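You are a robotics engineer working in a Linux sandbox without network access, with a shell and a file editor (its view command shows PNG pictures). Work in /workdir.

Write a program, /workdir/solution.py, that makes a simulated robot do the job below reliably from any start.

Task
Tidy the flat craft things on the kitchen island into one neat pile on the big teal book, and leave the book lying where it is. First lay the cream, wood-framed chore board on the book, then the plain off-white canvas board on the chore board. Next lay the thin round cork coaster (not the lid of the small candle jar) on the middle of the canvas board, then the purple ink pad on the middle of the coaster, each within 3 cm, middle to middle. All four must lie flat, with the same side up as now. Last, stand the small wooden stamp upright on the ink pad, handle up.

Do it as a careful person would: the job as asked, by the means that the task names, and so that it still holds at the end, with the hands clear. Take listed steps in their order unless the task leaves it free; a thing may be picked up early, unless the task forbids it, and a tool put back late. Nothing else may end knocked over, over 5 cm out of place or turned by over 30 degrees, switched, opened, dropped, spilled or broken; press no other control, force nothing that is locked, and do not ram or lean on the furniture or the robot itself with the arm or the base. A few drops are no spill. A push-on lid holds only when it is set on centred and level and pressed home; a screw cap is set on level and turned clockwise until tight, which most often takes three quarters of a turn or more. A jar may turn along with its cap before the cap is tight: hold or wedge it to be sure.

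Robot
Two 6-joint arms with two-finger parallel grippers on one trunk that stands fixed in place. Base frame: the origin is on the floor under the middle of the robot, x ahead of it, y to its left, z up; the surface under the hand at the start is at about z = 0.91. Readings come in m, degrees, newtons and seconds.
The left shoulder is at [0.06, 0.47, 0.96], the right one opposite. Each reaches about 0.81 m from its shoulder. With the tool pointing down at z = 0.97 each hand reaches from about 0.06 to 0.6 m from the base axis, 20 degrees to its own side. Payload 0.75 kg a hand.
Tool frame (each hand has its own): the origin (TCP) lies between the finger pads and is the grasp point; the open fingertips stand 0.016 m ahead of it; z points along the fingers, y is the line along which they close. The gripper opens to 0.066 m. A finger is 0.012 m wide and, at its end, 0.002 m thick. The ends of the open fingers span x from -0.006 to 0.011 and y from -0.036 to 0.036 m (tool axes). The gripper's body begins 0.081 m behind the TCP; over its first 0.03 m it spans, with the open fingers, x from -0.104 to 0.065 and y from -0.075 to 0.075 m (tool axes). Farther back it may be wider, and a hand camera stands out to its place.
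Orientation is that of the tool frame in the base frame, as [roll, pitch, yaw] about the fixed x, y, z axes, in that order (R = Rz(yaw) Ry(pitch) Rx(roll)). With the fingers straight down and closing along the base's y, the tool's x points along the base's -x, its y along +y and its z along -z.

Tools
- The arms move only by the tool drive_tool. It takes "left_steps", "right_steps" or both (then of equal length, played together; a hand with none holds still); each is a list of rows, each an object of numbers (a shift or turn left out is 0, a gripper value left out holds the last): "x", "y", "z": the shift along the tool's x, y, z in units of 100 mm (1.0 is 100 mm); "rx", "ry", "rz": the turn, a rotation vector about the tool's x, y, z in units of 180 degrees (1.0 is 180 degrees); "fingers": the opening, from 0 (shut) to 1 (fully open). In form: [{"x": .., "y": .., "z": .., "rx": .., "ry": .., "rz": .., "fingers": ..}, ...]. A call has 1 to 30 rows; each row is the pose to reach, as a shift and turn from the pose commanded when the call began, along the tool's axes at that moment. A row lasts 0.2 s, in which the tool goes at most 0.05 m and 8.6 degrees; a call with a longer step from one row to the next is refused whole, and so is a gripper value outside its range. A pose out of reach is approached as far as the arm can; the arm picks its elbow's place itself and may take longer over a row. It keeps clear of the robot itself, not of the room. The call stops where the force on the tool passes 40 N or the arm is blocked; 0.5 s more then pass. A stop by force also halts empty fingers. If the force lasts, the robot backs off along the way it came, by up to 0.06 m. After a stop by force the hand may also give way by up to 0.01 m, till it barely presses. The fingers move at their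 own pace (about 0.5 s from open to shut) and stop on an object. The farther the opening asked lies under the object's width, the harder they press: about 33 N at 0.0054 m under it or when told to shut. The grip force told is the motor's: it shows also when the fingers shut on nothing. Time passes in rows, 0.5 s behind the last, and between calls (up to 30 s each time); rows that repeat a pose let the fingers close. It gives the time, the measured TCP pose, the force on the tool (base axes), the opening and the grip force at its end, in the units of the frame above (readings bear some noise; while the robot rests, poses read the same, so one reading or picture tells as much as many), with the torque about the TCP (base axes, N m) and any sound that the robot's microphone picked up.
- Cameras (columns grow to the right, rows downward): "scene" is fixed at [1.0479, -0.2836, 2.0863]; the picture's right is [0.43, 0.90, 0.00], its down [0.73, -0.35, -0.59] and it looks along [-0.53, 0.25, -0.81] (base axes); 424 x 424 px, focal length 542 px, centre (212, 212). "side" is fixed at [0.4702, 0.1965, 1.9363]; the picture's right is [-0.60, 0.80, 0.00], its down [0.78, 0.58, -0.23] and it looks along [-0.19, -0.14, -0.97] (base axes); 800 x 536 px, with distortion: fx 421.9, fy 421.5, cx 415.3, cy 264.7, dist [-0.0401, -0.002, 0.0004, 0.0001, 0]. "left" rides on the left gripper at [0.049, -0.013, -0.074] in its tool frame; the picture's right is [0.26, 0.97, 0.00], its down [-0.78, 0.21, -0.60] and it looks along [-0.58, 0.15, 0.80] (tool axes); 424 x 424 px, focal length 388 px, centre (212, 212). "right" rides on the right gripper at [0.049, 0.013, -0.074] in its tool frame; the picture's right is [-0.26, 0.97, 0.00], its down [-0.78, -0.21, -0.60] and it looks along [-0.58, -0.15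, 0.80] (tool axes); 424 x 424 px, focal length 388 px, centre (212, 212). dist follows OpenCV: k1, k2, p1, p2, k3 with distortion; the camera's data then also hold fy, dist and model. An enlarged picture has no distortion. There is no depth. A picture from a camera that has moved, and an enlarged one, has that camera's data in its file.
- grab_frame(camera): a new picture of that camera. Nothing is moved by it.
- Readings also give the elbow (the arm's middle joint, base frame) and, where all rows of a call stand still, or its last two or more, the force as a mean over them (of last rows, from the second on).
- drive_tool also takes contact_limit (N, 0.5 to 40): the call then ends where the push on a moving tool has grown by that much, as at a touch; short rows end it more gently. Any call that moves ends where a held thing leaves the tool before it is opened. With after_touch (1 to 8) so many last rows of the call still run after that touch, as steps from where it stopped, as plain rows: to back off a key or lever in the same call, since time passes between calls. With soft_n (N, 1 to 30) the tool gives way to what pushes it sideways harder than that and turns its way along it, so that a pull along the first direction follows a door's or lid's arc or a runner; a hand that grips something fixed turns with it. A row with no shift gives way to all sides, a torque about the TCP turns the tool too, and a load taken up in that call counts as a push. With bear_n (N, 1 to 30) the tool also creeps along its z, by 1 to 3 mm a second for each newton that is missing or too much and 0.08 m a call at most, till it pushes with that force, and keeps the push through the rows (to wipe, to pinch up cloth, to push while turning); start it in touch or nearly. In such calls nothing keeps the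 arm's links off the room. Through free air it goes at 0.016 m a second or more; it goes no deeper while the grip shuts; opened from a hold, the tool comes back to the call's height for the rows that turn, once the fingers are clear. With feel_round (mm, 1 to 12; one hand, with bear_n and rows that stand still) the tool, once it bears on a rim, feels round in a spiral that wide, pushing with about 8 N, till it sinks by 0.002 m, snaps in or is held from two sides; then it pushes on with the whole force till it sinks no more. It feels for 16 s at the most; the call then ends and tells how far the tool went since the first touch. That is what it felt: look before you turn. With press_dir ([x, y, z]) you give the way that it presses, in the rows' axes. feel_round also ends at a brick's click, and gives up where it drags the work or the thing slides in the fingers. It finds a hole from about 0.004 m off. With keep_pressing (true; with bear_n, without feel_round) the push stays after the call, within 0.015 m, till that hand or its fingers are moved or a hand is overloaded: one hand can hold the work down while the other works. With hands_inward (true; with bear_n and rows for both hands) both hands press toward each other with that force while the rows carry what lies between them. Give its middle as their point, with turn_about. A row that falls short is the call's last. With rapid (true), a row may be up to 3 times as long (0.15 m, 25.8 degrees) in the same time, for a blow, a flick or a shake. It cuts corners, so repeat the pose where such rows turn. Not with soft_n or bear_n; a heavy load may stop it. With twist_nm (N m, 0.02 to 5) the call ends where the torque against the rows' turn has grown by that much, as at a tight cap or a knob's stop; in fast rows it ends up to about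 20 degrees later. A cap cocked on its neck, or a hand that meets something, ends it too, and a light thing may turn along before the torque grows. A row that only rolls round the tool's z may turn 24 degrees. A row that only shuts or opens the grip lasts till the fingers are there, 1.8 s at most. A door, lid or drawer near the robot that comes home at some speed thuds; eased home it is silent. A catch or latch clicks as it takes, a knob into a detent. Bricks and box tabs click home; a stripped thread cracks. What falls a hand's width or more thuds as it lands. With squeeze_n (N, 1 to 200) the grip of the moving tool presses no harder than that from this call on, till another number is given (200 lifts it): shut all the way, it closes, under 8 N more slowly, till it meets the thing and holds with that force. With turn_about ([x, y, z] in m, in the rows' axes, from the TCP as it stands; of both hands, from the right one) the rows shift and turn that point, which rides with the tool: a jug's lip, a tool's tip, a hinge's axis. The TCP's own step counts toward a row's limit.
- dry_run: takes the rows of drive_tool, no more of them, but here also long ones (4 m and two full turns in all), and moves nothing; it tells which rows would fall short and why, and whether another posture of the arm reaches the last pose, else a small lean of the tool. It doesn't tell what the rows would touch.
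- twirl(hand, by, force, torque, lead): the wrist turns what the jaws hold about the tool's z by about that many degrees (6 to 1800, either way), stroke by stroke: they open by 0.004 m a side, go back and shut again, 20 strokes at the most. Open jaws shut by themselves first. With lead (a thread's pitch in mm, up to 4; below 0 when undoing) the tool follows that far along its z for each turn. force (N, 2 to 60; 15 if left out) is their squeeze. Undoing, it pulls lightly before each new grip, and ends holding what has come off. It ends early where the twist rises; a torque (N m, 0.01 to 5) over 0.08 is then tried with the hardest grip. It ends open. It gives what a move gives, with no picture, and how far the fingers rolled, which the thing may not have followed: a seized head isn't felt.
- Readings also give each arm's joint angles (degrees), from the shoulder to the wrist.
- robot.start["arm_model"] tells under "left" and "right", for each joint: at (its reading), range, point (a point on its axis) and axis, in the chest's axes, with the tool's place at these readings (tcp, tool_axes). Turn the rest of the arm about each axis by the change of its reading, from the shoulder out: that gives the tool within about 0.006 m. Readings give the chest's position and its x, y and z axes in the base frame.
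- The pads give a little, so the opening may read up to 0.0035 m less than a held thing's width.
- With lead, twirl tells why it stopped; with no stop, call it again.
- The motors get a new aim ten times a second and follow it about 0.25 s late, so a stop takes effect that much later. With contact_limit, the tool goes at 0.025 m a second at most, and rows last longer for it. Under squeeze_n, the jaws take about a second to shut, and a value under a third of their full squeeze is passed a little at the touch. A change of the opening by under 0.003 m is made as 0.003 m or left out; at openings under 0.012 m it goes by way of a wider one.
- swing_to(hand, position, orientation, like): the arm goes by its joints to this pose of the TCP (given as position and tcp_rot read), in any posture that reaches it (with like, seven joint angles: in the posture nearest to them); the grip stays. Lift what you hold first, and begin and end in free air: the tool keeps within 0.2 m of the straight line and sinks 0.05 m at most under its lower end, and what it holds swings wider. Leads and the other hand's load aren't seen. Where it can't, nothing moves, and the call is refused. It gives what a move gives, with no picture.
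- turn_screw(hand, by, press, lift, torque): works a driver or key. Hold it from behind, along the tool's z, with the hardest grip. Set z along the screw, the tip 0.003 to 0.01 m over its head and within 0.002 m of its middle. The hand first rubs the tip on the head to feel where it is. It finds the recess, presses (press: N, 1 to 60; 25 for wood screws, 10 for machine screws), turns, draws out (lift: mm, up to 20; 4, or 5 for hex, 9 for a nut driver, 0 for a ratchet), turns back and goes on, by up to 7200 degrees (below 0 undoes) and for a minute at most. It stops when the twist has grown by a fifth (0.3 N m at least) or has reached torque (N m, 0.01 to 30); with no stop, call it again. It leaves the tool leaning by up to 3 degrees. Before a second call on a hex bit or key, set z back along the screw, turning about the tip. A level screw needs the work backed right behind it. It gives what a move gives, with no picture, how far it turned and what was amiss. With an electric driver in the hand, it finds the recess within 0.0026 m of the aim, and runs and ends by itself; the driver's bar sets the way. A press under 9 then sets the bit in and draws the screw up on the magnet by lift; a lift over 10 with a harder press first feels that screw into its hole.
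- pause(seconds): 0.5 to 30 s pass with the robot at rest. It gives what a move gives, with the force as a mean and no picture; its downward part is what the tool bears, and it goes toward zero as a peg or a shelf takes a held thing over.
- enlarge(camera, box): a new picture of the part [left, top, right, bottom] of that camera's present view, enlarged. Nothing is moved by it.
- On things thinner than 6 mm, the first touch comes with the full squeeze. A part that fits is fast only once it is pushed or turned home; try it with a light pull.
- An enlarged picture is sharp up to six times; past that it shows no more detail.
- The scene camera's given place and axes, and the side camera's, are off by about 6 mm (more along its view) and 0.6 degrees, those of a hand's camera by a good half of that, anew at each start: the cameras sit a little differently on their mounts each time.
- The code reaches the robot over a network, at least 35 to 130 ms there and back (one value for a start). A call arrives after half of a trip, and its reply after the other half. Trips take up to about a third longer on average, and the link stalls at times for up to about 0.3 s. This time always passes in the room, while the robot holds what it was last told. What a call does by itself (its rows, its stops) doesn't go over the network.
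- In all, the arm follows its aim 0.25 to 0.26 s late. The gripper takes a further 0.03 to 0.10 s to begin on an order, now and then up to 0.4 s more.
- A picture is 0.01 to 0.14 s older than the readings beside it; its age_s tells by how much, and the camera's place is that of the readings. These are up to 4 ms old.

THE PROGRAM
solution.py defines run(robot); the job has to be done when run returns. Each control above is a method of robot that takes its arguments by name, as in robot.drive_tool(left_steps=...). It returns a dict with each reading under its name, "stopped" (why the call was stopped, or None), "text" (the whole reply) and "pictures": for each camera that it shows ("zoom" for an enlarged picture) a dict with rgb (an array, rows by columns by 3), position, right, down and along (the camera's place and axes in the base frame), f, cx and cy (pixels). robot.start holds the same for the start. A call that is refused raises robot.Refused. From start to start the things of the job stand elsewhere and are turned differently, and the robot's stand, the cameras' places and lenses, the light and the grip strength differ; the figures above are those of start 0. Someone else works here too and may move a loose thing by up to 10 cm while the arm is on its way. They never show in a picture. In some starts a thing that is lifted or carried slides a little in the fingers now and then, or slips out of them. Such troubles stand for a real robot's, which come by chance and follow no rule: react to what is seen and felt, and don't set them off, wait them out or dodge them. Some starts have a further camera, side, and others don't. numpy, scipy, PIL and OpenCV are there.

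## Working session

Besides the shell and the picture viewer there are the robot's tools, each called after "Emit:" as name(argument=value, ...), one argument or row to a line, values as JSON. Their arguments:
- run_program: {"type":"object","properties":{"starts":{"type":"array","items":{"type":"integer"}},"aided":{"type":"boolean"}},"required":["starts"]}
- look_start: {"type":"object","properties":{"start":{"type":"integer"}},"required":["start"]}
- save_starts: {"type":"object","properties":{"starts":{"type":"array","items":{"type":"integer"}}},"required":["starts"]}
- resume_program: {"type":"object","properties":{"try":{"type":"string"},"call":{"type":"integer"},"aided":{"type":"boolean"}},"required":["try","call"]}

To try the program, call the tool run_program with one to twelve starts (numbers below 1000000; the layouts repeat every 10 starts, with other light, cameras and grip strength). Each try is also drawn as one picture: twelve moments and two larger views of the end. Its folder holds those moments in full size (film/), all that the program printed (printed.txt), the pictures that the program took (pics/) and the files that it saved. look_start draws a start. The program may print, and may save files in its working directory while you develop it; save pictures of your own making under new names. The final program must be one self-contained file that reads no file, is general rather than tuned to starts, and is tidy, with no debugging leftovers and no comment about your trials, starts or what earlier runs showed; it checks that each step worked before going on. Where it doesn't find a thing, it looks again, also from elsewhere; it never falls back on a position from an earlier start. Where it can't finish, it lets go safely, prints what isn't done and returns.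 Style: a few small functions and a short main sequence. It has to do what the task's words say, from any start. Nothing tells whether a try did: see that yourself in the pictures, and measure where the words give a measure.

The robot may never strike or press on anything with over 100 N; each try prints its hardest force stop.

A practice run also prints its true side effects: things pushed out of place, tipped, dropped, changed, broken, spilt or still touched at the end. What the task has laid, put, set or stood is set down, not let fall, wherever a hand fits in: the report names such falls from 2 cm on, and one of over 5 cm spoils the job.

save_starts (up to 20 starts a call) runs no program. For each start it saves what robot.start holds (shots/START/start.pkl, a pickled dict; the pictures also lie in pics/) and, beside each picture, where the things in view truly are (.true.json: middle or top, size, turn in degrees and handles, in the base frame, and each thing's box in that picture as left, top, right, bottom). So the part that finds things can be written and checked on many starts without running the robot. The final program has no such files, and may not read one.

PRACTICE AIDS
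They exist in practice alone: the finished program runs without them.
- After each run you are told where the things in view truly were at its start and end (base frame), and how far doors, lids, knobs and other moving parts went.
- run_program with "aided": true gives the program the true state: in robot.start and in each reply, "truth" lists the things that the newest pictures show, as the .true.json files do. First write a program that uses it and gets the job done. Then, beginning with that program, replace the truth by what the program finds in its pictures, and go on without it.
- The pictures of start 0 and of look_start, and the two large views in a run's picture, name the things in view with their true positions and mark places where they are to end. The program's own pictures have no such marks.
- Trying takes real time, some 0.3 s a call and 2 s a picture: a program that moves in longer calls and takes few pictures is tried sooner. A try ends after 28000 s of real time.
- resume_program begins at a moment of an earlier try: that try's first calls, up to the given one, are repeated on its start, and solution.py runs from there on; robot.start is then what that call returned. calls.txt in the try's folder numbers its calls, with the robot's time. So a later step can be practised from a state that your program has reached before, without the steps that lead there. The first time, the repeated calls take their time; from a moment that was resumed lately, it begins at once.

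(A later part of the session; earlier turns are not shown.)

```bash
cd /workdir; cat dev/p5_plan.py
```

```text
# ---------------------------------------------------------------- planning

def is_clear(arm, poses, obstacles, opening):
    """Whether the hand keeps off the obstacles and the arm's own foot at all these poses."""
    hull = hand_hull(opening)
    points = np.concatenate([apply(frame, hull) for frame in poses])
    if np.linalg.norm(points[:, :2] - arm.shoulder[:2], axis=1).min() < 0.13:
        return False
    return all(thing.distances(points).min() > 0.006 for thing in obstacles)


def smooth_track(arm, poses):
    """The joint angles with which the arm follows the poses smoothly, or None."""
    if not all(arm.postures(frame) for frame in poses):
        return None
    for q in sorted(arm.postures(poses[0]), key=lambda q: abs(q[3])):
        track = arm.track(route(poses), q)
        if track is not None and min(abs(p[4]) for p in track) > 0.2:
            return [q, *track]
    return None


def stations(thing, place, below):
    """The thing at short steps on its straight way to a place."""
    count = 1 + math.ceil(apart(thing.centre, place) / 0.012)
    return [thing.lying(point, below) for point in np.linspace(thing.centre[:2], place[:2], count)]


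def has_room(thing, places, obstacles):
    """Whether the thing can slide through the places without coming any too near the others."""
    legs = zip([thing.centre, *places], places)
    way = [thing.at(pose([*point, thing.centre[2]], rot_z(thing.yaw)))
           for a, b in legs for point in np.linspace(a[:2], b[:2], 20)]
    for other in obstacles:
        if other.top > thing.centre[2] and not other.covers(thing):
            gaps = [each.gap(other) for each in way]
            if min(gaps) < min(0.012, gaps[0] - 0.002):
                return False
    return True


class Slide:
    """A way to slide a thing straight to a place."""

    def __init__(self, arm, thing, place, below):
        self.arm, self.thing, self.place, self.below = arm, thing, place, below
        self.forward = heading(math.atan2(place[1] - thing.centre[1], place[0] - thing.centre[0]))

    def tool_on(self, thing, shift=0):
        return tip_pose(thing.centre + self.touch + shift, self.axes)

    def works(self, obstacles):
        way, above = stations(self.thing, self.place, self.below), self.off + 0.02 * UP
        poses = [self.tool_on(self.thing, above), *map(self.tool_on, way), self.tool_on(way[-1], above)]
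        self.joints = smooth_track(self.arm, poses)
        return self.joints is not None and is_clear(self.arm, poses, obstacles, self.opening)


class Push(Slide):
    """Two fingertips against the thing's rim, one on each side of its line of travel."""

    def __init__(self, arm, thing, place, below, flip, dip):
        super().__init__(arm, thing, place, below)
        aside = 0.02 * np.cross(UP, self.forward)
        a, b = (side - thing.run(thing.centre + side, -self.forward) * self.forward for side in (aside, -aside))
        inward = np.cross(a - b, UP) / np.linalg.norm(a - b)
        self.axes = tool_axes(math.atan2(inward[1], inward[0]) + flip, dip)
        self.opening, self.off = min(OPEN, np.linalg.norm(a - b)), 0.004 * UP - 0.012 * self.forward
        # The tips brush the island and reach down past the overhanging canvas, but keep clear of other layers.
        height = -0.001 if thing.top < TOP + 0.02 else -0.002 if thing.name == "canvas board" else 0.0025
        self.touch = (a + b) / 2 - 0.006 * inward + (height + FINGER * math.cos(dip) - thing.half[2]) * UP


class Drag(Slide):
    """The shut fingers pressed on the thing's top."""

    opening, off = 0.0, 0.011 * UP

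    def __init__(self, arm, thing, place, below, yaw, dip):
        super().__init__(arm, thing, place, below)
        self.axes = tool_axes(yaw, dip)
        self.touch = np.array([0.3 * thing.half[1], 0, thing.half[2] + FINGER * math.cos(dip) - 0.007])


class Carry:
    """A way to take a thing, turn it by twist and set its middle down at the goal.

    Its approach holds a pose above the thing, one close to it and the grasp; held is the thing's pose in the tool."""

    def __init__(self, arm, thing, goal, yaw, dip, twist):
        self.arm, self.thing, self.goal = arm, thing, goal
        self.yaw, self.dip, self.twist = yaw, dip, twist

    def tool_for(self, centre, twist, clearance):
        """The tool's pose that holds the thing over a point, its lowest edge so high above where it lands."""
        frame, level = (pose(np.zeros(3), tool_axes(self.yaw + twist, dip, self.roll)) for dip in (self.dip, self.level))
        rim = self.thing.rim()[0]
        hanging = apply(frame @ self.held, rim)
        lowest = hanging[:, 2].argmin()
        lying = centre + (level @ self.held)[:3, :3] @ rim[lowest]
        return shifted(frame, lying - hanging[lowest] + clearance * UP)

    def path(self):
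        """The poses from just above where the thing lies to just above the goal."""
        start = np.r_[self.thing.centre[:2], max(self.goal[2], self.thing.centre[2])]
        return [self.tool_for(start + (self.goal - start) * k, self.twist * k, self.clearance) for k in np.linspace(0, 1, 7)]

    def works(self, obstacles):
        if not self.arm.postures(self.approach[-1]):
            return False
        path, release = self.path(), self.release()
        self.joints = smooth_track(self.arm, [*self.approach, *path, *release])
        stages = (self.approach, self.opening), ([self.approach[-1], *path, release[0]], self.loose), (release[1:], OPEN)
        if self.joints is None or not all(
                is_clear(self.arm, [poses[0], *route(poses)], obstacles, width) for poses, width in stages):
            return False
        underside = self.thing.rim()[0] * [1, 1, -1]
        swept = np.concatenate([apply(frame @ self.held, underside) for frame in route(path)])
        return all(thing.distances(swept).min() > 0.008 for thing in obstacles)


class Pinch(Carry):
    """Taking a flat thing by the faces of its overhang, and letting it slide off the lower finger."""

    GRIP_DIP, RELEASE_DIP = math.radians(12), math.radians(55)
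    opening, loose, clearance, level, eye = 0.03, 0.013, 0.016, 0.0, None

    def __init__(self, arm, thing, goal, yaw, dip, twist, depth):
        super().__init__(arm, thing, goal, yaw, dip, twist)
        self.roll, self.width = -arm.inward * math.pi / 2, 2 * thing.half[2]
        tip = thing.centre - (thing.radius(yaw) - depth) * heading(yaw)
        grasp = tip_pose(tip, tool_axes(yaw, self.GRIP_DIP, self.roll))
        back = shifted(grasp, -(depth + 0.015) * heading(yaw))
        self.approach = [shifted(back, 0.03 * UP), back, grasp]
        self.held = np.linalg.inv(tip_pose(tip, tool_axes(yaw, 0, self.roll))) @ thing.frame

    def follow(self, seen):
        """The fingers keep their way to the island's edge, so the thing comes to sit differently in them."""
        self.held, self.thing = self.held @ np.linalg.inv(self.thing.frame) @ seen.frame, seen

    def works(self, obstacles):
        short_of_palm = apply(self.held, self.thing.rim()[0])[:, 2].min() > -0.055
        return short_of_palm and super().works(obstacles)

    def release(self):
        """The poses that land the far edge, spread the fingers, tip the lower one down and draw it out."""
        yaw, landed = self.yaw + self.twist, self.tool_for(self.goal, self.twist, 0)
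        down = -np.sign(landed[2, 1])
        poses = [landed, shifted(landed, -down * (OPEN - self.loose) / 2 * landed[:3, 1])]
        finger, depth = np.array([0, down * OPEN / 2, TIP]), self.thing.at(self.held).run(TIP * UP, -UP)
        near_edge = self.goal + tool_axes(yaw, 0, self.roll) @ ((TIP - depth) * UP - self.held[:3, 3])
        start, end = apply(poses[1], finger), near_edge + 0.005 * heading(yaw) + (0.0065 - self.width / 2) * UP
        for k in (1 / 3, 2 / 3, 1):
            axes = tool_axes(yaw, self.dip + k * (self.RELEASE_DIP - self.dip), self.roll)
            poses.append(pose(start + k * (end - start) - axes @ finger, axes))
        return [*poses, shifted(poses[-1], -0.025 * heading(yaw)), shifted(poses[-1], 0.03 * UP - 0.035 * heading(yaw))]


class Grasp(Carry):
    """Taking the ink pad by its long sides or the stamp by its knob, under the eye of the hand's camera."""

    opening, loose, roll = OPEN, OPEN, 0.0

    def __init__(self, arm, thing, goal, yaw, dip, twist, clearance):
        super().__init__(arm, thing, goal, yaw, dip, twist)
        self.level, self.clearance, self.eye = dip, clearance, arm
        axes = tool_axes(yaw, dip)
        if thing.name == "stamp":
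            self.width = 2 * KNOB
            grasp = pose(thing.centre + (thing.half[2] - KNOB) * UP - 0.004 * axes[:, 2], axes)
        else:
            self.width = 2 * thing.half[1]
            grasp = tip_pose(thing.centre + (0.002 + FINGER * math.cos(dip) - thing.half[2]) * UP, axes)
        self.away = -0.025 * axes[:, 2] + 0.015 * UP
        self.approach = [shifted(grasp, self.away), shifted(grasp, -0.018 * axes[:, 2]), grasp]
        self.held = np.linalg.inv(grasp) @ thing.frame

    def follow(self, seen):
        """The fingers go to where the thing is seen."""
        off = (seen.centre - self.thing.centre) * [1, 1, 0]
        self.approach = [shifted(frame, off) for frame in self.approach]
        self.thing = self.thing.at(shifted(self.thing.frame, off))

    def release(self):
        """The poses that land the thing, let it go and leave it."""
        landed = self.tool_for(self.goal, self.twist, 0)
        return [landed, landed, shifted(landed, rot_z(self.twist) @ self.away)]


def twists(thing, book, period):
    """Turns that leave the thing more or less square with the book, and how far askew."""
    if thing.round or thing.name == "stamp":
        return [(0, twist) for twist in np.radians(np.arange(-90, 91, 15))]
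    square = wrap(book.yaw - thing.yaw, period)
    return [(abs(off), twist + off) for twist in (square, square - math.copysign(period, square))
            for off in np.radians([0, -10, 10, -25, 25, -45, 45, -70, 70])]


def pinch_spots(bench, thing, yaw):
    """Where the thing overhangs enough for fingers that come along yaw: a cost, the thing there, the grip's depth."""
    book, (x, y) = bench.things["book"], thing.centre[:2]
    deep, shallow, inside = (0.022, 0.017, 0.014) if thing.round else (0.032, 0.024, 0.022)
    beside = sum(np.ptp(each.outline()[:, 1]) / 2 for each in (book, thing)) + 0.018
    lane = book.centre[1] + math.copysign(beside, y - book.centre[1])
    radius, gap = thing.radius(yaw), 0.005 + 0.008 * abs(math.sin(yaw))
    depth = radius - (x - bench.edge(y) + gap) / math.cos(yaw)
    if depth >= shallow and x - bench.edge(y) > inside and thing.tilt < 0.05 and abs(y - lane) < 0.06:
        yield 10 * max(0, deep - depth), thing, min(depth, deep)
    inset = (radius - deep) * math.cos(yaw) - gap
    if inset > inside + 0.005:
        yield 0.6, thing.lying((bench.edge(lane) + inset, lane)), deep


def pinches(bench, thing, goal):
    """Ways to pinch the thing at the island's edge, where it lies or after a slide, with their costs."""
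    for yaw in np.radians(np.arange(-50, 51, 10)):
        for (extra, lying, depth), arm, (askew, twist), dip in itertools.product(
                pinch_spots(bench, thing, yaw), bench.arms, twists(thing, bench.things["book"], math.pi),
                np.radians([8, 14, 20, 26])):
            cost = extra + 5 * askew + 0.3 * abs(yaw) + 0.15 * abs(twist) + thing.radius(yaw) * (2 + 15 * math.sin(dip))
            yield cost + 2 * apart(arm.shoulder, lying.centre), partial(Pinch, arm, lying, goal, yaw, dip, twist, depth)


def grasps(bench, thing, goal):
    """Ways to grasp the thing where it is, or the ink pad also after a slide, with their costs."""
    book, stamp = bench.things["book"], thing.name == "stamp"
    spots = [(0, thing)] if thing.tilt < 0.2 else []
    if not stamp:
        places = itertools.product(bench.edge(0) + np.arange(0.12, 0.4, 0.06), book.centre[1] + np.arange(-0.2, 0.21, 0.05))
        spots += [(3 + 10 * apart(place, thing.centre), lying) for place in places
                  if (lying := thing.lying(place)).gap(book) > 0.05]
    for arm, (extra, lying) in itertools.product(bench.arms, spots):
        outward = math.atan2(*(lying.centre - arm.shoulder)[1::-1])
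        yaws = outward + np.radians(np.arange(-45, 46, 15)) if stamp else thing.yaw + np.array([0, math.pi])
        for yaw, dip, (askew, twist), clearance in itertools.product(
                yaws, np.radians(np.arange(15 if stamp else 40, 91, 5)), twists(thing, book, math.pi / 2), (0.016, 0.026, 0.04)):
            cost = extra + 0.5 * askew + 0.2 * abs(wrap(yaw - outward)) + 0.1 * abs(twist) + abs(dip - 1.1) + 10 * clearance
            yield cost + apart(arm.shoulder, lying.centre), partial(Grasp, arm, lying, goal, yaw, dip, twist, clearance)


def slides(bench, thing, place):
    """Ways to slide the thing to a place, or to a corner on the way there, with their costs."""
    below, obstacles = supports(thing, bench.others(thing.name)), bench.obstacles(thing.name)
    routes = [[place], [(thing.centre[0], place[1]), place], [(place[0], thing.centre[1]), place]]
    routes = [places for places in routes if apart(places[0], thing.centre) > 0.004 and has_room(thing, places, obstacles)]
    # Pressed on, the coaster would take the canvas along, and so would a thing that carries another.
    draggable = not bench.covered(thing) and not (thing.round and thing.tilt < 0.05 and thing.top > TOP + 0.02)
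    for arm, places, dip in itertools.product(bench.arms, routes, np.radians([90, 75, 60, 45, 30])):
        outward = math.atan2(*(thing.centre - arm.shoulder)[1::-1])
        cost = len(places) - dip + 2 * apart(arm.shoulder, thing.centre)
        for flip in (math.pi, 0) if thing.tilt < 0.05 else ():
            yield cost, partial(Push, arm, thing, places[0], below, flip, dip)
        for aside in (0, -0.6, 0.6) if draggable else ():
            yield cost + (2 if thing.round else 0.7), partial(Drag, arm, thing, places[0], below, outward + aside, dip)


def working(ways, obstacles, whim):
    """Those of the ways that work, the cheapest first; a stretched arm and up to whim at random add to a cost."""
    ready = []
    for k, (cost, make) in enumerate(sorted(((cost + whim * random(), make) for cost, make in ways), key=lambda way: way[0])):
        while ready and ready[0][0] <= cost:
            yield heapq.heappop(ready)[2]
        way = make()
        if way.works(obstacles):
            heapq.heappush(ready, (cost + 3 * max(0, 0.9 - min(q[2] for q in way.joints)), k, way))
    yield from (way for _, _, way in sorted(ready))


def next_move(bench, thing, goal, whim):
    """The Carry that brings the thing to the goal, or the Slide that has to come first or does it alone."""
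    obstacles, flat = bench.obstacles(thing.name), thing.name not in ("ink pad", "stamp")
    on_pile = thing.top > goal[2] and thing.tilt < 0.05
    if on_pile and (flat or bench.covered(thing)):
        return next(working(slides(bench, thing, goal), obstacles, whim), None)
    tried = set()
    for carry in working((pinches if flat else grasps)(bench, thing, goal), obstacles, whim):
        if carry.thing is thing:
            return carry
        if tuple(carry.thing.centre) not in tried:
            tried.add(tuple(carry.thing.centre))
            for slide in working(slides(bench, thing, carry.thing.centre), obstacles, whim):
                return slide
    return None
```

```bash
cd /workdir; cat dev/p6_act.py; cat dev/aid2.py; cat dev/wrap.py
```

```text
# ---------------------------------------------------------------- moving things

def withdraw(arm, poses):
    """Take the tool through the poses, going on to the next where it is stopped."""
    for frame in poses:
        with suppress(Trouble):
            arm.move(frame, step=0.012)


def still_there(bench, thing, slack, eye=None):
    """The thing as seen now, with the hand about to touch it."""
    seen = bench.glance(thing, eye)
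    if apart(seen.centre, thing.centre) > slack:
        raise Trouble(f"the {thing.name} has moved")
    return seen


def stroke(bench, slide, thing):
    """With the fingers at the thing, slide it along, and a little farther where it is seen to lag."""
    arm = slide.arm
    for _ in range(3):
        lead = (arm.true_pose(arm.goal) - slide.tool_on(thing))[:3, 3] * [1, 1, 0]
        if (slide.place[:2] - thing.centre[:2]) @ slide.forward[:2] < 0.002 or np.linalg.norm(lead) > 0.016:
            return
        arm.move(*(slide.tool_on(station, lead) for station in stations(thing, slide.place, slide.below)[1:]))
        note_arm(arm, 'slid')
        thing = bench.things[thing.name] = bench.glance(thing.lying(slide.place, slide.below))


def shove(bench, slide):
    """Set the fingers to the thing, slide it to its place and lift them off."""
    arm = slide.arm
    arm.travel(slide.joints[0], slide.opening)
    thing = still_there(bench, slide.thing, 0.015)
    try:
        arm.move(slide.tool_on(thing, slide.off), step=0.012)
        arm.settle(0.002)
        thing = still_there(bench, thing, 0.007)
        arm.move(slide.tool_on(thing, slide.off * [1, 1, 0]), slide.tool_on(thing), step=0.006)
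        note_arm(arm, 'pressed')
        stroke(bench, slide, thing)
    finally:
        withdraw(arm, [shifted(arm.tool, slide.off / 2), shifted(arm.tool, slide.off / 2 + 0.02 * UP)])


def reach(bench, carry):
    """Bring the open fingers round the thing, after a look from above and one from close by."""
    arm = carry.arm
    for stage, slack in enumerate((0.015, 0.007)):
        arm.move(carry.approach[stage], step=0.012)
        arm.settle(0.002)
        carry.follow(still_there(bench, carry.thing, slack, carry.eye))
    grasp = carry.approach[-1]
    arm.move(shifted(grasp, -0.008 * grasp[:3, 2]), step=0.012)
    arm.settle()
    arm.move(grasp, step=0.006)
    arm.settle(tries=2)
    note_arm(arm, 'at grasp')
    miss = (np.linalg.inv(grasp) @ arm.tool)[:3, 3]
    if miss[2] < -0.0035:
        raise Trouble(f"the fingers don't get round the {carry.thing.name}")
    carry.held = shifted(carry.held, -miss * [1, 0, 1])


def let_go(carry):
    """Open the fingers if they hold anything, and back them out the way they came."""
    if carry.arm.width > EMPTY:
        carry.arm.grip(carry.opening)
    withdraw(carry.arm, carry.approach[1::-1])


def take(bench, carry):
    """Close the fingers on the thing."""
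    arm = carry.arm
    arm.travel(carry.joints[0], carry.opening)
    try:
        reach(bench, carry)
        arm.grip(0)
        note_arm(arm, 'gripped')
        if arm.width < EMPTY or abs(arm.width - carry.width) > 0.006:
            raise Trouble(f"the fingers have missed the {carry.thing.name}")
    except Trouble:
        let_go(carry)
        raise


def check_hover(bench, carry):
    """See that the thing is still held, how it now sits in the fingers, and that its place on the pile is ready."""
    arm, name = carry.arm, carry.thing.name
    if arm.width < EMPTY:
        raise Trouble(f"the {name} has slipped out")
    bench.things[name] = bench.glance(carry.thing.at(arm.tool @ carry.held), carry.eye, reach=0.03, held=True)
    carry.held = np.linalg.inv(arm.tool) @ bench.things[name].frame
    still_there(bench, bench.things[PILE[carry.thing.rank - 1]], 0.02)
    if arm.track(route([arm.tool, *carry.release()]), arm.goal) is None:
        raise Trouble(f"the {name} sits too far off in the fingers")


def bring(bench, carry):
    """Carry the thing to just above its place; where that fails, put it back."""
    arm, path = carry.arm, carry.path()
    try:
        arm.move(path[0], step=0.012)
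        note_arm(arm, 'lifted')
        arm.move(*path[1:], step=0.02)
        arm.settle()
        note_arm(arm, 'hover')
        check_hover(bench, carry)
    except Trouble:
        bench.things[carry.thing.name] = carry.thing
        arm.grip(0)
        if arm.width > EMPTY:
            reached = np.argmin([np.linalg.norm((frame - arm.tool)[:3, 3]) for frame in path])
            withdraw(arm, [*path[reached::-1], carry.approach[-1]])
            let_go(carry)
        raise


def set_down(bench, carry):
    """Lower the thing onto the pile, open the fingers and take them away."""
    arm = carry.arm
    landed, freed, *away = carry.release()
    bench.things[carry.thing.name] = carry.thing.at(pose(carry.goal, rot_z(carry.thing.yaw + carry.twist)))
    with suppress(Trouble):
        arm.move(shifted(landed, 0.005 * UP), step=0.008)
        arm.settle()
        arm.move(landed, step=0.006)
        arm.settle(tries=1)
    note_arm(arm, 'landed')
    arm.grip(carry.loose)
    with suppress(Trouble):
        arm.move(freed, step=0.004, opening=(min(OPEN, carry.loose + 0.004), OPEN))
    arm.grip(OPEN)
    withdraw(arm, away)
    note_arm(arm, 'away')


def perform(bench, move):
    note_move(move)
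    if isinstance(move, Slide):
        shove(bench, move)
    else:
        take(bench, move)
        bring(bench, move)
        set_down(bench, move)


# ---------------------------------------------------------------- the job

NEAT, NEAR = 0.012, 0.024       # middle to middle: what is aimed for, and what will do
MOVES = 36                      # the most moves that are made in all


def misplaced(bench, tried):
    """The lowest thing that is not in its place on the pile, and that place; None once the pile stands."""
    for below, name in zip(PILE, PILE[1:]):
        base, thing = bench.find(below), bench.find(name)
        goal = np.r_[base.centre[:2], base.top + thing.half[2]]
        nudges = sum(earlier.name == name and apart(earlier.centre, goal) < NEAR for earlier in tried)
        if apart(thing.centre, goal) > (NEAR if nudges >= 3 or bench.covered(thing) else NEAT):
            note('STATE', name, thing.centre - goal, round(math.degrees(wrap(thing.yaw - base.yaw, math.pi))))
            return thing, goal
    return None


def build_pile(bench):
    """Move the lowest misplaced thing and look at all again, until the pile stands."""
    tried = []
    while job := misplaced(bench, tried):
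        thing, goal = job
        repeats = sum(earlier.name == thing.name and apart(earlier.centre, thing.centre) < 0.006 for earlier in tried)
        if repeats > 5 or len(tried) == MOVES:
            raise Trouble(f"the {thing.name} can't be brought to its place")
        tried.append(thing)
        try:
            if move := next_move(bench, thing, goal, whim=0.5 * repeats):
                perform(bench, move)
        except Trouble as trouble:
            print(f"Looking again: {trouble}.")
        bench.refresh()


def run(robot):
    bench = Bench(robot)
    try:
        bench.survey()
        build_pile(bench)
        print("The pile stands.")
    except Trouble as trouble:
        print(f"Not finished: {trouble}.")
        with suppress(Trouble):
            bench.park()
def _true(name):
    o=_REC.truth.get(NAMES[name]); return o
def note_seen(tag,score,thing,guess=None):
    o=_true(thing.name); x=[]
    if guess is not None: x+=['vs guess',((thing.centre-guess.centre)*1000).round().astype(int).tolist(),round(math.degrees(wrap(thing.yaw-guess.yaw,math.pi)))]
    if o: t=tthing(_REC.truth,thing.name); x+=['vs truth',((thing.centre-t.centre)*1000).round().astype(int).tolist(),0 if t.round else round(math.degrees(wrap(thing.yaw-t.yaw,math.pi))),'tilt',o['tilt']]
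    note('     ',tag,thing.name,round(float(score),2),thing.centre.round(3),round(math.degrees(thing.yaw)),'tilt %d'%math.degrees(thing.tilt) if thing.tilt>.01 else '',*x)
    _SEEN.append((len(_REC.log)-1,tag,float(score),thing.name,thing.frame,None if guess is None else guess.frame,{k:t.frame for k,t in _BENCH[0].things.items()}))
_SEEN=[]; _BENCH=[]
_binit=Bench.__init__
def _init(self,robot): _binit(self,robot); _BENCH.append(self)
Bench.__init__=_init
def note_arm(a,tag):
    note('  ',tag.ljust(8),'tip',apply(a.tool,[0,0,TIP]),'miss',(a.tool-a.true_pose(a.goal))[:3,3],'F',_REC.last.get(a.side+'_ft_force'),'w',a.width)
def note_survey(b):
    for a in b.arms: note(a.side,np.degrees(a.offset).round(2),a.mount[:3,3],np.degrees(turn_of(a.mount[:3,:3])))
    note('scene',np.degrees(turn_of(b.mount[:3,:3])),b.mount[:3,3]); note('front',np.array(b.front),'cpu',round(_time.process_time()))
def note_move(m):
    if isinstance(m,Slide): note(type(m).__name__,m.thing.name,m.arm.side,np.array(m.place[:2]),m.opening,m.axes[:,2],'cpu',round(_time.process_time()))
    else: note('CARRY',m.thing.name,m.arm.side,np.degrees([m.yaw,m.twist,m.dip]).round(),m.clearance,'cpu',round(_time.process_time()))

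# ======== dev wrapper
import pickle as _pk, traceback as _tb, time as _time, os as _os
class _Stop(BaseException): pass
class _Rec:
    def __init__(s,robot):
        s._r=robot; s.start=robot.start; s.Refused=robot.Refused; s.log=[]; s.truth={}; s.old=[]; s.opts={}
        if robot.start.get('time_s',0)>0 or 'arm_model' not in robot.start:
            d,n,*o=open('/workdir/dev/replay.txt').read().split()
            s.start,old=_pk.load(open(f'/workdir/runs/{d}/log.pkl','rb')); s.old=old[:int(n)]; s.opts=dict(x.split('=') for x in o)
        s._t(s.start)
    def _t(s,r):
        for o in r.get('truth',[]) or []: s.truth[o['name']]=o
    def __getattr__(s,name):
        f=getattr(s._r,name)
        def g(**k):
            if len(s.log)<len(s.old):
                n,_,r=s.old[len(s.log)]
                assert n==name,('replay differs',len(s.log),n,name)
                if 'refused' in r: s.log.append((name,k,r)); raise s.Refused(r['refused'])
            else:
                try: r=f(**k)
                except s.Refused as e: s.log.append((name,k,{'refused':str(e)})); note('REFUSED',name,str(e)[:200]); raise
            s._t(r)
            if 'time_s' in r: s.last=r
            if r.get('sound'): note('SOUND',r['sound'])
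            if r.get('stopped'): note('STOPPED',r['stopped'])
            s.log.append((name,k,{a:b for a,b in r.items() if a!='text'})); return r
        return g
_LINES=[]
def note(*a):
    _LINES.append(f'[{len(_REC.log)}] '+' '.join(str(np.round(x,4).tolist()) if isinstance(x,(np.ndarray,float)) else str(x) for x in a))
    if _REC.opts.get('until') and len(_REC.log)>len(_REC.old) and _REC.opts['until']==a[0]: raise _Stop
_print=print
def print(*a): note('PRINT',*a); _print(*[str(x)[:150] for x in a])
_run=run
def run(robot):
    global _REC
    _REC=_Rec(robot); t=_time.time()
    try: _run(_REC)
    except _Stop: pass
    except Exception: note(_tb.format_exc()); _print(_tb.format_exc()[-300:])
    note('real',round(_time.time()-t),'cpu',round(_time.process_time()))
    open('notes.txt','w').write('\n'.join(_LINES)+'\n')
    if _REC.old: _print('\n'.join(l[:200] for l in _LINES if int(l[1:l.index(']')])>len(_REC.old))[-2500:])
    _pk.dump((_REC.start,_REC.log),open('log.pkl','wb'))
    if _BENCH: b=_BENCH[0]; _pk.dump(dict(seen=_SEEN,mount=b.mount,granite=b.granite,front=b.front,arms={a.side:(a.offset,a.mount) for a in b.arms}),open('seen.pkl','wb'))
```

```bash
cd /workdir; cat dev/aid.py; cat dev/t_plan.py; cat dev/exp6.py; cat dev/mkexp.sh; ls runs
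```

```text
# ======== dev aid
NAMES={'book':'first atlas book','chore board':'chore board','canvas board':'canvas board','coaster':'cork coaster','ink pad':'ink pad','stamp':'chore stamp','candle':'cork candle lid'}
def tthing(truth,n):
    o=truth[NAMES[n]]; yaw=math.radians(o['yaw']+(90 if n=='chore board' else 0)); c=list(o['centre'])
    if n=='candle': c[2]=0.944
    return Thing(n,pose(c,rot_z(math.radians(1) if n=='book' else yaw)))
import sys,time; sys.path.insert(0,'/workdir'); sys.path.insert(0,'/workdir/dev')
import common, solution as S, numpy as np
class Rb: pass
for i in range(10):
    r=Rb(); r.start=common.load(i); tr=common.truth(i); b=S.Bench(r)
    b.things=T={n:S.tthing(tr,n) for n in S.NAMES}; book=T['book']; b.front=(0,book.centre[0]-0.155); sup=book
    for n in S.PILE[1:]:
        goal=np.r_[book.centre[:2],sup.top+T[n].half[2]]
        for k in range(4):
            t=T[n]; t0=time.time(); p=S.next_move(b,t,goal,0)
            if isinstance(p,S.Slide):
                print(i,n.ljust(12),p.arm.side,type(p).__name__,(np.array(p.place[:2])-t.centre[:2]).round(3),round(p.opening,3),'dip',round(np.degrees(np.arcsin(-p.axes[2,2]))),'elbow',round(min(q[2] for q in p.joints),2),round(time.time()-t0,1)); T[n]=t.lying(p.place,[]); continue
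            if p: print(i,n.ljust(12),p.arm.side,'phi',round(np.degrees(S.wrap(t.yaw,np.pi))),'in',round(p.thing.centre[0]-b.edge(0),3),'yaw,twist,dip',np.degrees([p.yaw,p.twist,p.dip]).round(),p.clearance,'askew',round(np.degrees(S.wrap(t.yaw+p.twist-book.yaw,np.pi))),'elbow',round(min(q[2] for q in p.joints),2),round(time.time()-t0,1))
            else: print(i,n,'NONE',time.time()-t0)
            break
        sup=T[n]=t.at(S.pose(goal))

def set_down(bench, carry):
    arm = carry.arm; name=carry.thing.name
    landed, freed, *away = carry.release()
    with suppress(Trouble):
        arm.move(shifted(landed, 0.005 * UP), step=0.008)
        arm.settle()
        arm.move(landed, step=0.006)
        arm.settle(tries=1)
    up=np.sign(landed[2,1]); ahead=heading(carry.yaw+carry.twist)
    def show(tag,pic=True):
        tip=apply(arm.tool,[0,-up*arm.width/2,TIP])
        bench.zoom(tip,0.06)
        if pic: arm.robot.grab_frame(camera=arm.side)
        o=arm.robot.truth[NAMES[name]]
        note(tag,'tip along %.1f z %.1f'%(1000*(tip-carry.goal)@ahead,1000*(tip[2]-carry.goal[2]+carry.width/2)),'dip %d'%math.degrees(math.asin(-arm.tool[2,2])),'thing along %.1f'%(1000*(np.array(o['centre'])-carry.goal)@ahead),o['yaw'],o['tilt'],o['foot_top_z'],_REC.last.get(arm.side+'_ft_force'))
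    show('landed')
    arm.grip(carry.loose); show('loose')
    arm.move(freed, step=0.004, opening=(min(OPEN, carry.loose + 0.004), OPEN)); arm.grip(OPEN); show('spread')
    for k,frame in enumerate(away):
        arm.move(frame,step=0.012); show('away%d'%k)
    note('STATE')
#!/bin/bash
# mkexp.sh base.py exp.py : exp's set_down takes over near the end of the replay
python3 - "$1" "$2" <<'P'
import sys
s=open(sys.argv[1]).read(); i=s.index('\n# ======== dev wrapper')
e=open(sys.argv[2]).read().replace('def set_down(bench, carry):\n','_sd=set_down\ndef set_down(bench, carry):\n    if len(_REC.log)+12<len(_REC.old): return _sd(bench,carry)\n')
open('/workdir/solution.py','w').write(s[:i]+e+s[i:])
P
002_start0
003_start0
003_start3
003_start8
004_start3
004_start9
005_start1
005_start2
005_start6
005_start9
006_start1
006_start3
006_start6
006_start9
007_start10
007_start11
007_start12
007_start14
007_start15
007_start16
007_start17
007_start18
008_start12
009_start12
010_start12
011_start20
011_start22
011_start24
011_start28
012_start24
013_start24
```

```bash
cd /workdir; for d in runs/011_*; do echo == $d; ls $d | head; done; grep -v " check " runs/011_*20*/notes.txt | cut -c1-220 | head -150
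```

```text
== runs/011_start20
calls.txt
film
film.png
log.pkl
notes.txt
pics
printed.txt
seen.pkl
solution.py
== runs/011_start22
calls.txt
film
film.png
log.pkl
notes.txt
pics
printed.txt
seen.pkl
solution.py
== runs/011_start24
calls.txt
film
film.png
log.pkl
notes.txt
pics
printed.txt
seen.pkl
solution.py
== runs/011_start28
calls.txt
film
film.png
log.pkl
notes.txt
pics
printed.txt
seen.pkl
solution.py
[28] speckles left [80, 51, 80, 80]
[41] speckles right [80, 80, 80, 80]
[53] left [-0.77, 0.2, -0.44, 0.9, 2.64, 0.53] [-0.0, 0.0015, 0.0024] [-0.1442, -0.0206, -0.02]
[53] right [1.41, -0.04, 0.18, -2.03, -1.1, 0.96] [0.0009, -0.0036, -0.0029] [-0.0111, 0.046, 0.0355]
[53] scene [0.0229, -0.3383, -0.565] [-0.0005, -0.0018, -0.0044]
[53] front [-0.012, 0.258] cpu 9
[53] STATE chore board [-0.07, 0.163, -0.028] -3
[53] Push chore board left [0.3176, 0.2688] 0.0421 [0.0, -0.0, -1.0] cpu 9
[56]       glance scene chore board 0.35 [0.339, 0.253, 0.913] -1  vs guess [0, 0, 0] 1 vs truth [-5, 2, 0] 1 tilt 0
[57] STOPPED stopped in row 2 (left hand): the force on the tool passed its limit at 49 N (the readings are from after the stop); the commanded pose is now the measured one
[60] PRINT Looking again: the left arm was stopped: stopped in row 2 (left hand): the force on the tool passed its limit at 49 N (the readings are from after the stop); the commanded pose is now the measured one.
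[69] STATE chore board [-0.069, 0.164, -0.028] -3
[69] Push chore board left [0.3176, 0.2688] 0.0406 [0.0, -0.0, -1.0] cpu 10
[72]       glance scene chore board 0.33 [0.339, 0.253, 0.913] -1  vs guess [0, -1, 0] 1 vs truth [-5, 2, 0] 1 tilt 0
[73] STOPPED stopped in row 2 (left hand): the force on the tool passed its limit at 41 N (the readings are from after the stop); the commanded pose is now the measured one
[76] PRINT Looking again: the left arm was stopped: stopped in row 2 (left hand): the force on the tool passed its limit at 41 N (the readings are from after the stop); the commanded pose is now the measured one.
[85] STATE chore board [-0.07, 0.164, -0.028] -3
[85] Push chore board left [0.3176, 0.2688] 0.0406 [0.0, -0.0, -1.0] cpu 11
[88]       glance scene chore board 0.33 [0.339, 0.253, 0.913] -1  vs guess [0, -1, 0] 1 vs truth [-5, 2, 0] 1 tilt 0
[89] STOPPED stopped in row 2 (left hand): the force on the tool passed its limit at 40 N (the readings are from after the stop); the commanded pose is now the measured one
[92] PRINT Looking again: the left arm was stopped: stopped in row 2 (left hand): the force on the tool passed its limit at 40 N (the readings are from after the stop); the commanded pose is now the measured one.
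[101] STATE chore board [-0.07, 0.164, -0.028] -3
[101] Push chore board left [0.3183, 0.2688] 0.0412 [-0.0, 0.0, -1.0] cpu 13
[104]       glance scene chore board 0.35 [0.339, 0.253, 0.913] -2  vs guess [0, -1, 0] 0 vs truth [-5, 2, 0] 0 tilt 0
[105] STOPPED stopped in row 2 (left hand): the force on the tool passed its limit at 41 N (the readings are from after the stop); the commanded pose is now the measured one
[108] PRINT Looking again: the left arm was stopped: stopped in row 2 (left hand): the force on the tool passed its limit at 41 N (the readings are from after the stop); the commanded pose is now the measured one.
[117] STATE chore board [-0.07, 0.164, -0.028] -3
[117] Push chore board left [0.3176, 0.2688] 0.0406 [0.1846, -0.1815, -0.9659] cpu 14
[120]       glance scene chore board 0.42 [0.339, 0.252, 0.913] -1  vs guess [0, -2, 0] 1 vs truth [-5, 1, 0] 1 tilt 0
[121] STOPPED stopped in row 2 (left hand): the force on the tool passed its limit at 55 N (the readings are from after the stop); the commanded pose is now the measured one
[124] PRINT Looking again: the left arm was stopped: stopped in row 2 (left hand): the force on the tool passed its limit at 55 N (the readings are from after the stop); the commanded pose is now the measured one.
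[133] STATE chore board [-0.07, 0.164, -0.028] -2
[133] Drag chore board left [0.3179, 0.2664] 0.0 [0.0, -0.0, -1.0] cpu 15
[136]       glance scene chore board 0.39 [0.339, 0.253, 0.913] -2  vs guess [0, -1, 0] 0 vs truth [-5, 2, 0] 0 tilt 0
[138]       glance scene chore board 0.35 [0.339, 0.253, 0.913] -2  vs guess [0, 0, 0] 0 vs truth [-5, 2, 0] 0 tilt 0
[139]    pressed  tip [0.3605, 0.254, 0.9162] miss [0.0003, 0.001, 0.0072] F [1.8, 0.3, 23.9] w 0.0
[140]    slid     tip [0.3437, 0.2646, 0.916] miss [0.0044, -0.0016, 0.007] F [13.6, -8.3, 8.0] w 0.0
[141]       glance scene chore board 0.22 [0.324, 0.263, 0.913] -1  vs guess [6, -3, 0] 1 vs truth [-4, 2, 0] 1 tilt 0
[142]    slid     tip [0.3384, 0.2678, 0.9164] miss [0.005, -0.0015, 0.0074] F [13.8, -8.9, 8.6] w 0.0
[143]       glance scene chore board 0.25 [0.321, 0.265, 0.913] -1  vs guess [3, -1, 0] 0 vs truth [-4, 2, 0] 1 tilt 0
[144]    slid     tip [0.3348, 0.2696, 0.9161] miss [0.0045, -0.0006, 0.0071] F [14.0, -8.6, 7.7] w 0.0
[145]       glance scene chore board 0.26 [0.318, 0.266, 0.913] -1  vs guess [0, 0, 0] 0 vs truth [-5, 2, 0] 1 tilt 0
[156] STATE chore board [-0.0911, 0.1774, -0.028] -2
[156] CARRY chore board left [10.0, 2.0, 8.0] 0.016 cpu 16
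[160]       glance scene chore board 0.39 [0.318, 0.267, 0.913] -2  vs guess [0, 0, 0] 0 vs truth [-5, 3, 0] 0 tilt 0
[162]       glance scene chore board 0.38 [0.318, 0.267, 0.913] -2  vs guess [0, 0, 0] 0 vs truth [-5, 3, 0] 0 tilt 0
[167]    at grasp tip [0.2481, 0.2563, 0.9123] miss [-0.0003, 0.0011, -0.0008] F [1.7, 1.7, 4.6] w 0.0299
[168]    gripped  tip [0.2482, 0.2566, 0.913] miss [-0.0003, 0.0014, -0.0001] F [0.0, -2.3, 3.2] w 0.0083
[169]    lifted   tip [0.2492, 0.2552, 0.9826] miss [-0.0003, -0.0014, 0.0002] F [1.9, 0.8, -10.2] w 0.0054
[174]    hover    tip [0.3418, 0.0749, 0.9823] miss [0.0007, -0.0018, -0.0001] F [-0.1, 0.3, -8.8] w 0.0054
[175]       glance scene held chore board 0.44 [0.41, 0.09, 0.972] 1 tilt 8 vs guess [0, 2, 0] 1 vs truth [-4, 5, -1] 1 tilt 8
[176]       glance scene book 0.42 [0.408, 0.09, 0.924] 0  vs guess [-1, 0, 0] 0 vs truth [-7, 10, 0] -1 tilt 90
[179]    landed   tip [0.3402, 0.0753, 0.9658] miss [-0.0009, 0.0006, -0.0005] F [-0.4, -3.6, 4.5] w 0.0054
[187]    away     tip [0.3049, 0.0669, 0.9925] miss [-0.0007, -0.0003, -0.0009] F [0.9, 2.0, -9.0] w 0.0659
[196] STATE canvas board [-0.018, -0.212, -0.034] -20
[196] Push canvas board right [0.3328, -0.1158] 0.0402 [0.2462, -0.0797, -0.9659] cpu 18
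[199]       glance scene canvas board 0.4 [0.391, -0.128, 0.912] -17  vs guess [2, 0, 0] 1 vs truth [1, 3, 0] 1 tilt 0
[201]       glance scene canvas board 0.36 [0.391, -0.128, 0.912] -17  vs guess [0, 0, 0] 0 vs truth [1, 3, 0] 1 tilt 0
[202]    pressed  tip [0.5024, -0.1542, 0.9112] miss [0.002, -0.0018, -0.0007] F [22.4, 16.1, 2.2] w 0.04
[203]    slid     tip [0.4453, -0.143, 0.911] miss [0.0031, -0.0028, -0.0009] F [17.1, 15.9, 1.3] w 0.04
[204]       glance scene canvas board 0.32 [0.334, -0.113, 0.912] -18  vs guess [1, 3, 0] -1 vs truth [-1, 3, 0] 0 tilt 0
[215] STATE canvas board [-0.0742, -0.1968, -0.034] -20
[215] CARRY canvas board right [0.0, 18.0, 8.0] 0.016 cpu 19
[219]       glance scene canvas board 0.68 [0.333, -0.113, 0.912] -18  vs guess [0, 0, 0] 0 vs truth [-1, 3, 0] 0 tilt 0
[221]       glance scene canvas board 0.68 [0.333, -0.113, 0.912] -18  vs guess [0, 0, 0] 0 vs truth [-1, 3, 0] 0 tilt 0
[227]    at grasp tip [0.2547, -0.1132, 0.9117] miss [0.0004, -0.0003, -0.0004] F [-1.2, 2.3, 5.3] w 0.0299
[228]    gripped  tip [0.2549, -0.1128, 0.9117] miss [0.0005, -0.0, -0.0005] F [-2.2, 5.9, 4.3] w 0.0065
[229]    lifted   tip [0.2572, -0.1134, 0.9875] miss [0.0007, -0.0003, -0.0025] F [1.5, -1.7, -10.7] w 0.0032
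[230]    hover    tip [0.3354, 0.0601, 0.9909] miss [0.0009, 0.0001, 0.0009] F [-5.1, -18.5, 2.5] w 0.0032
[231]       glance scene held canvas board 0.66 [0.41, 0.083, 0.98] 0 tilt 8 vs guess [1, -1, 0] 0 vs truth [-3, 2, -1] 0 tilt 8
[232]       glance scene chore board 0.02 [0.406, 0.087, 0.941] 2  vs guess [-1, 3, 0] 0 vs truth [-5, 5, 0] 1 tilt 0
[236]    landed   tip [0.3318, 0.0608, 0.9727] miss [-0.0016, -0.0003, -0.0013] F [0.2, 3.7, 5.1] w 0.0032
[244]    away     tip [0.2981, 0.0504, 0.9949] miss [-0.0005, 0.0008, -0.0044] F [0.2, -1.0, -10.5] w 0.0655
[253] STATE canvas board [-0.043, -0.023, 0.0] 0
[253] Push canvas board left [0.406, 0.084] 0.0443 [-0.0, -0.0, -1.0] cpu 20
[256]       glance scene canvas board 0.54 [0.363, 0.06, 0.946] 2  vs guess [0, -1, 0] 0 vs truth [-4, 1, 0] 0 tilt 0
[258]       glance scene canvas board 0.54 [0.363, 0.06, 0.946] 2  vs guess [0, 0, 0] 0 vs truth [-4, 1, 0] 0 tilt 0
[259]    pressed  tip [0.2527, 0.0037, 0.9406] miss [-0.0007, -0.0005, -0.0014] F [4.2, -11.1, 2.2] w 0.0439
[260]    slid     tip [0.2948, 0.0274, 0.9404] miss [-0.0015, -0.0008, -0.0016] F [8.4, -17.3, 1.9] w 0.0439
[261]       glance scene canvas board 0.6 [0.408, 0.084, 0.946] 2  vs guess [2, 0, 0] 0 vs truth [-4, 3, 0] 1 tilt 0
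[272] STATE coaster [-0.083, -0.396, -0.038] -2
[272] Push coaster right [0.2797, -0.061] 0.04 [0.0, -0.0, -1.0] cpu 22
[275]       glance scene coaster 0.67 [0.326, -0.313, 0.913] 0  vs guess [0, -1, 0] 0 vs truth [2, 4, 0] 0 tilt 0
[277]       glance scene coaster 0.6 [0.326, -0.313, 0.913] 0  vs guess [0, 0, 0] 0 vs truth [2, 4, 0] 0 tilt 0
[278]    pressed  tip [0.338, -0.367, 0.9124] miss [0.0027, -0.0048, 0.0034] F [-11.6, -11.5, 5.1] w 0.0392
[279]    slid     tip [0.2883, -0.1106, 0.9099] miss [-0.0004, -0.0005, 0.0009] F [-9.3, -14.9, -3.1] w 0.0396
[280]       glance scene coaster 0.33 [0.279, -0.058, 0.913] 0  vs guess [-1, 3, 0] 0 vs truth [-2, 2, 0] 0 tilt 0
[291] STATE coaster [-0.1303, -0.141, -0.038] -2
[291] CARRY coaster right [0.0, 30.0, 26.0] 0.016 cpu 24
[295]       glance scene coaster 0.49 [0.279, -0.057, 0.913] 0  vs guess [0, 0, 0] 0 vs truth [-1, 3, 0] 0 tilt 0
[297]       glance scene coaster 0.51 [0.279, -0.057, 0.913] 0  vs guess [0, 0, 0] 0 vs truth [-1, 3, 0] 0 tilt 0
[303]    at grasp tip [0.2533, -0.0571, 0.9121] miss [0.0006, -0.0002, -0.0009] F [-1.9, 1.2, 4.1] w 0.0295
[304]    gripped  tip [0.2541, -0.0569, 0.9126] miss [0.0014, 0.0, -0.0004] F [-0.7, -3.5, 6.1] w 0.0072
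[305]    lifted   tip [0.2595, -0.058, 0.9964] miss [0.0, -0.0009, -0.003] F [-2.0, -1.1, -8.4] w 0.005
[310]    hover    tip [0.3938, 0.0752, 1.0002] miss [0.0013, 0.0009, 0.0007] F [7.2, 21.5, -2.1] w 0.005
[311]       glance scene held coaster 0.62 [0.414, 0.085, 0.989] 30 tilt 25 vs guess [1, -2, 0] 0 vs truth [-3, 3, -2] 0 tilt 25
[312]       glance scene canvas board 0.53 [0.408, 0.084, 0.946] 2  vs guess [-1, 0, 0] 0 vs truth [-4, 3, 0] 1 tilt 0
[316]    landed   tip [0.3909, 0.0768, 0.9825] miss [-0.0006, 0.0005, -0.001] F [1.7, 4.2, 6.0] w 0.005
[324]    away     tip [0.3625, 0.061, 1.0005] miss [-0.0012, 0.0009, -0.0029] F [0.4, -1.4, -9.9] w 0.0655
[333] STATE ink pad [0.21, 0.211, -0.044] -24
[333] CARRY ink pad left [6.0, -6.0, 65.0] 0.016 cpu 25
[338]       glance hand ink pad 0.61 [0.617, 0.295, 0.916] 6  vs guess [-2, 0, 0] 0 vs truth [-7, 3, 0] 1 tilt 0
[340]       glance hand ink pad 0.64 [0.618, 0.295, 0.916] 5  vs guess [1, 0, 0] -1 vs truth [-6, 3, 0] 0 tilt 0
[348]    at grasp tip [0.6175, 0.2951, 0.916] miss [-0.0004, 0.0001, -0.0007] F [-16.7, 7.3, -3.7] w 0.0659
[349]    gripped  tip [0.6176, 0.2943, 0.9178] miss [-0.0003, -0.0006, 0.0012] F [-8.6, 4.1, 0.8] w 0.0551
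[350]    lifted   tip [0.6166, 0.294, 0.9742] miss [-0.0009, -0.0009, -0.0018] F [-1.1, 0.6, -9.5] w 0.0551
[352]    hover    tip [0.4081, 0.0837, 0.9767] miss [-0.0004, -0.0003, 0.0008] F [-10.6, 16.0, -5.8] w 0.0551
[353]       glance hand held ink pad 0.46 [0.41, 0.083, 0.977] -1  vs guess [1, -1, 0] -1 vs truth [-3, 1, 0] 0 tilt 0
[354]       glance scene coaster 0.42 [0.408, 0.085, 0.951] 30  vs guess [-1, 1, 0] 0 vs truth [-4, 4, 0] 0 tilt 0
[357]    landed   tip [0.4074, 0.0856, 0.9607] miss [-0.0002, 0.0006, 0.0007] F [3.2, -3.0, 7.6] w 0.0551
[361]    away     tip [0.3963, 0.085, 0.9974] miss [-0.0006, 0.0001, -0.0002] F [0.6, 0.6, -8.6] w 0.0659
[370] STATE stamp [0.215, 0.036, -0.056] 44
[370] CARRY stamp left [-32.0, 0.0, 45.0] 0.016 cpu 27
[375]       glance hand stamp 0.32 [0.625, 0.124, 0.939] 53  vs guess [-1, 1, 0] 9 vs truth [-4, 4, 0] 13 tilt 0
[377]       glance hand stamp 0.44 [0.623, 0.125, 0.939] 43  vs guess [-2, 1, 0] -1 vs truth [-6, 5, 0] 3 tilt 0
[381]    at grasp tip [0.6314, 0.1206, 0.9483] miss [0.0012, -0.0, -0.0007] F [-19.1, 11.9, -2.9] w 0.0659
[382]    gripped  tip [0.6321, 0.1202, 0.9498] miss [0.0018, -0.0004, 0.0008] F [-10.1, 6.5, 0.1] w 0.0209
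[383]    lifted   tip [0.6311, 0.1215, 1.0202] miss [0.0, 0.0014, -0.0] F [0.2, -0.6, -8.2] w 0.0209
[384]    hover    tip [0.4197, 0.0821, 1.0193] miss [0.0006, 0.0, -0.001] F [10.4, -12.8, 0.6] w 0.0209
[385]       glance hand held stamp 0.36 [0.408, 0.088, 1.01] 20  vs guess [-4, 1, 0] -24 vs truth [-9, 4, 1] -20 tilt 1
[386]       glance scene ink pad 0.51 [0.409, 0.087, 0.96] 0  vs guess [-2, 0, 0] 0 vs truth [-4, 2, 0] 1 tilt 0
[389]    landed   tip [0.425, 0.0818, 1.004] miss [0.0018, 0.0007, -0.0003] F [3.7, -4.7, 9.0] w 0.0209
[393]    away     tip [0.4077, 0.0899, 1.0391] miss [-0.0003, -0.0003, 0.0021] F [1.5, 0.1, -8.2] w 0.0659
[402] PRINT The pile stands.
[402] real 803 cpu 28
```

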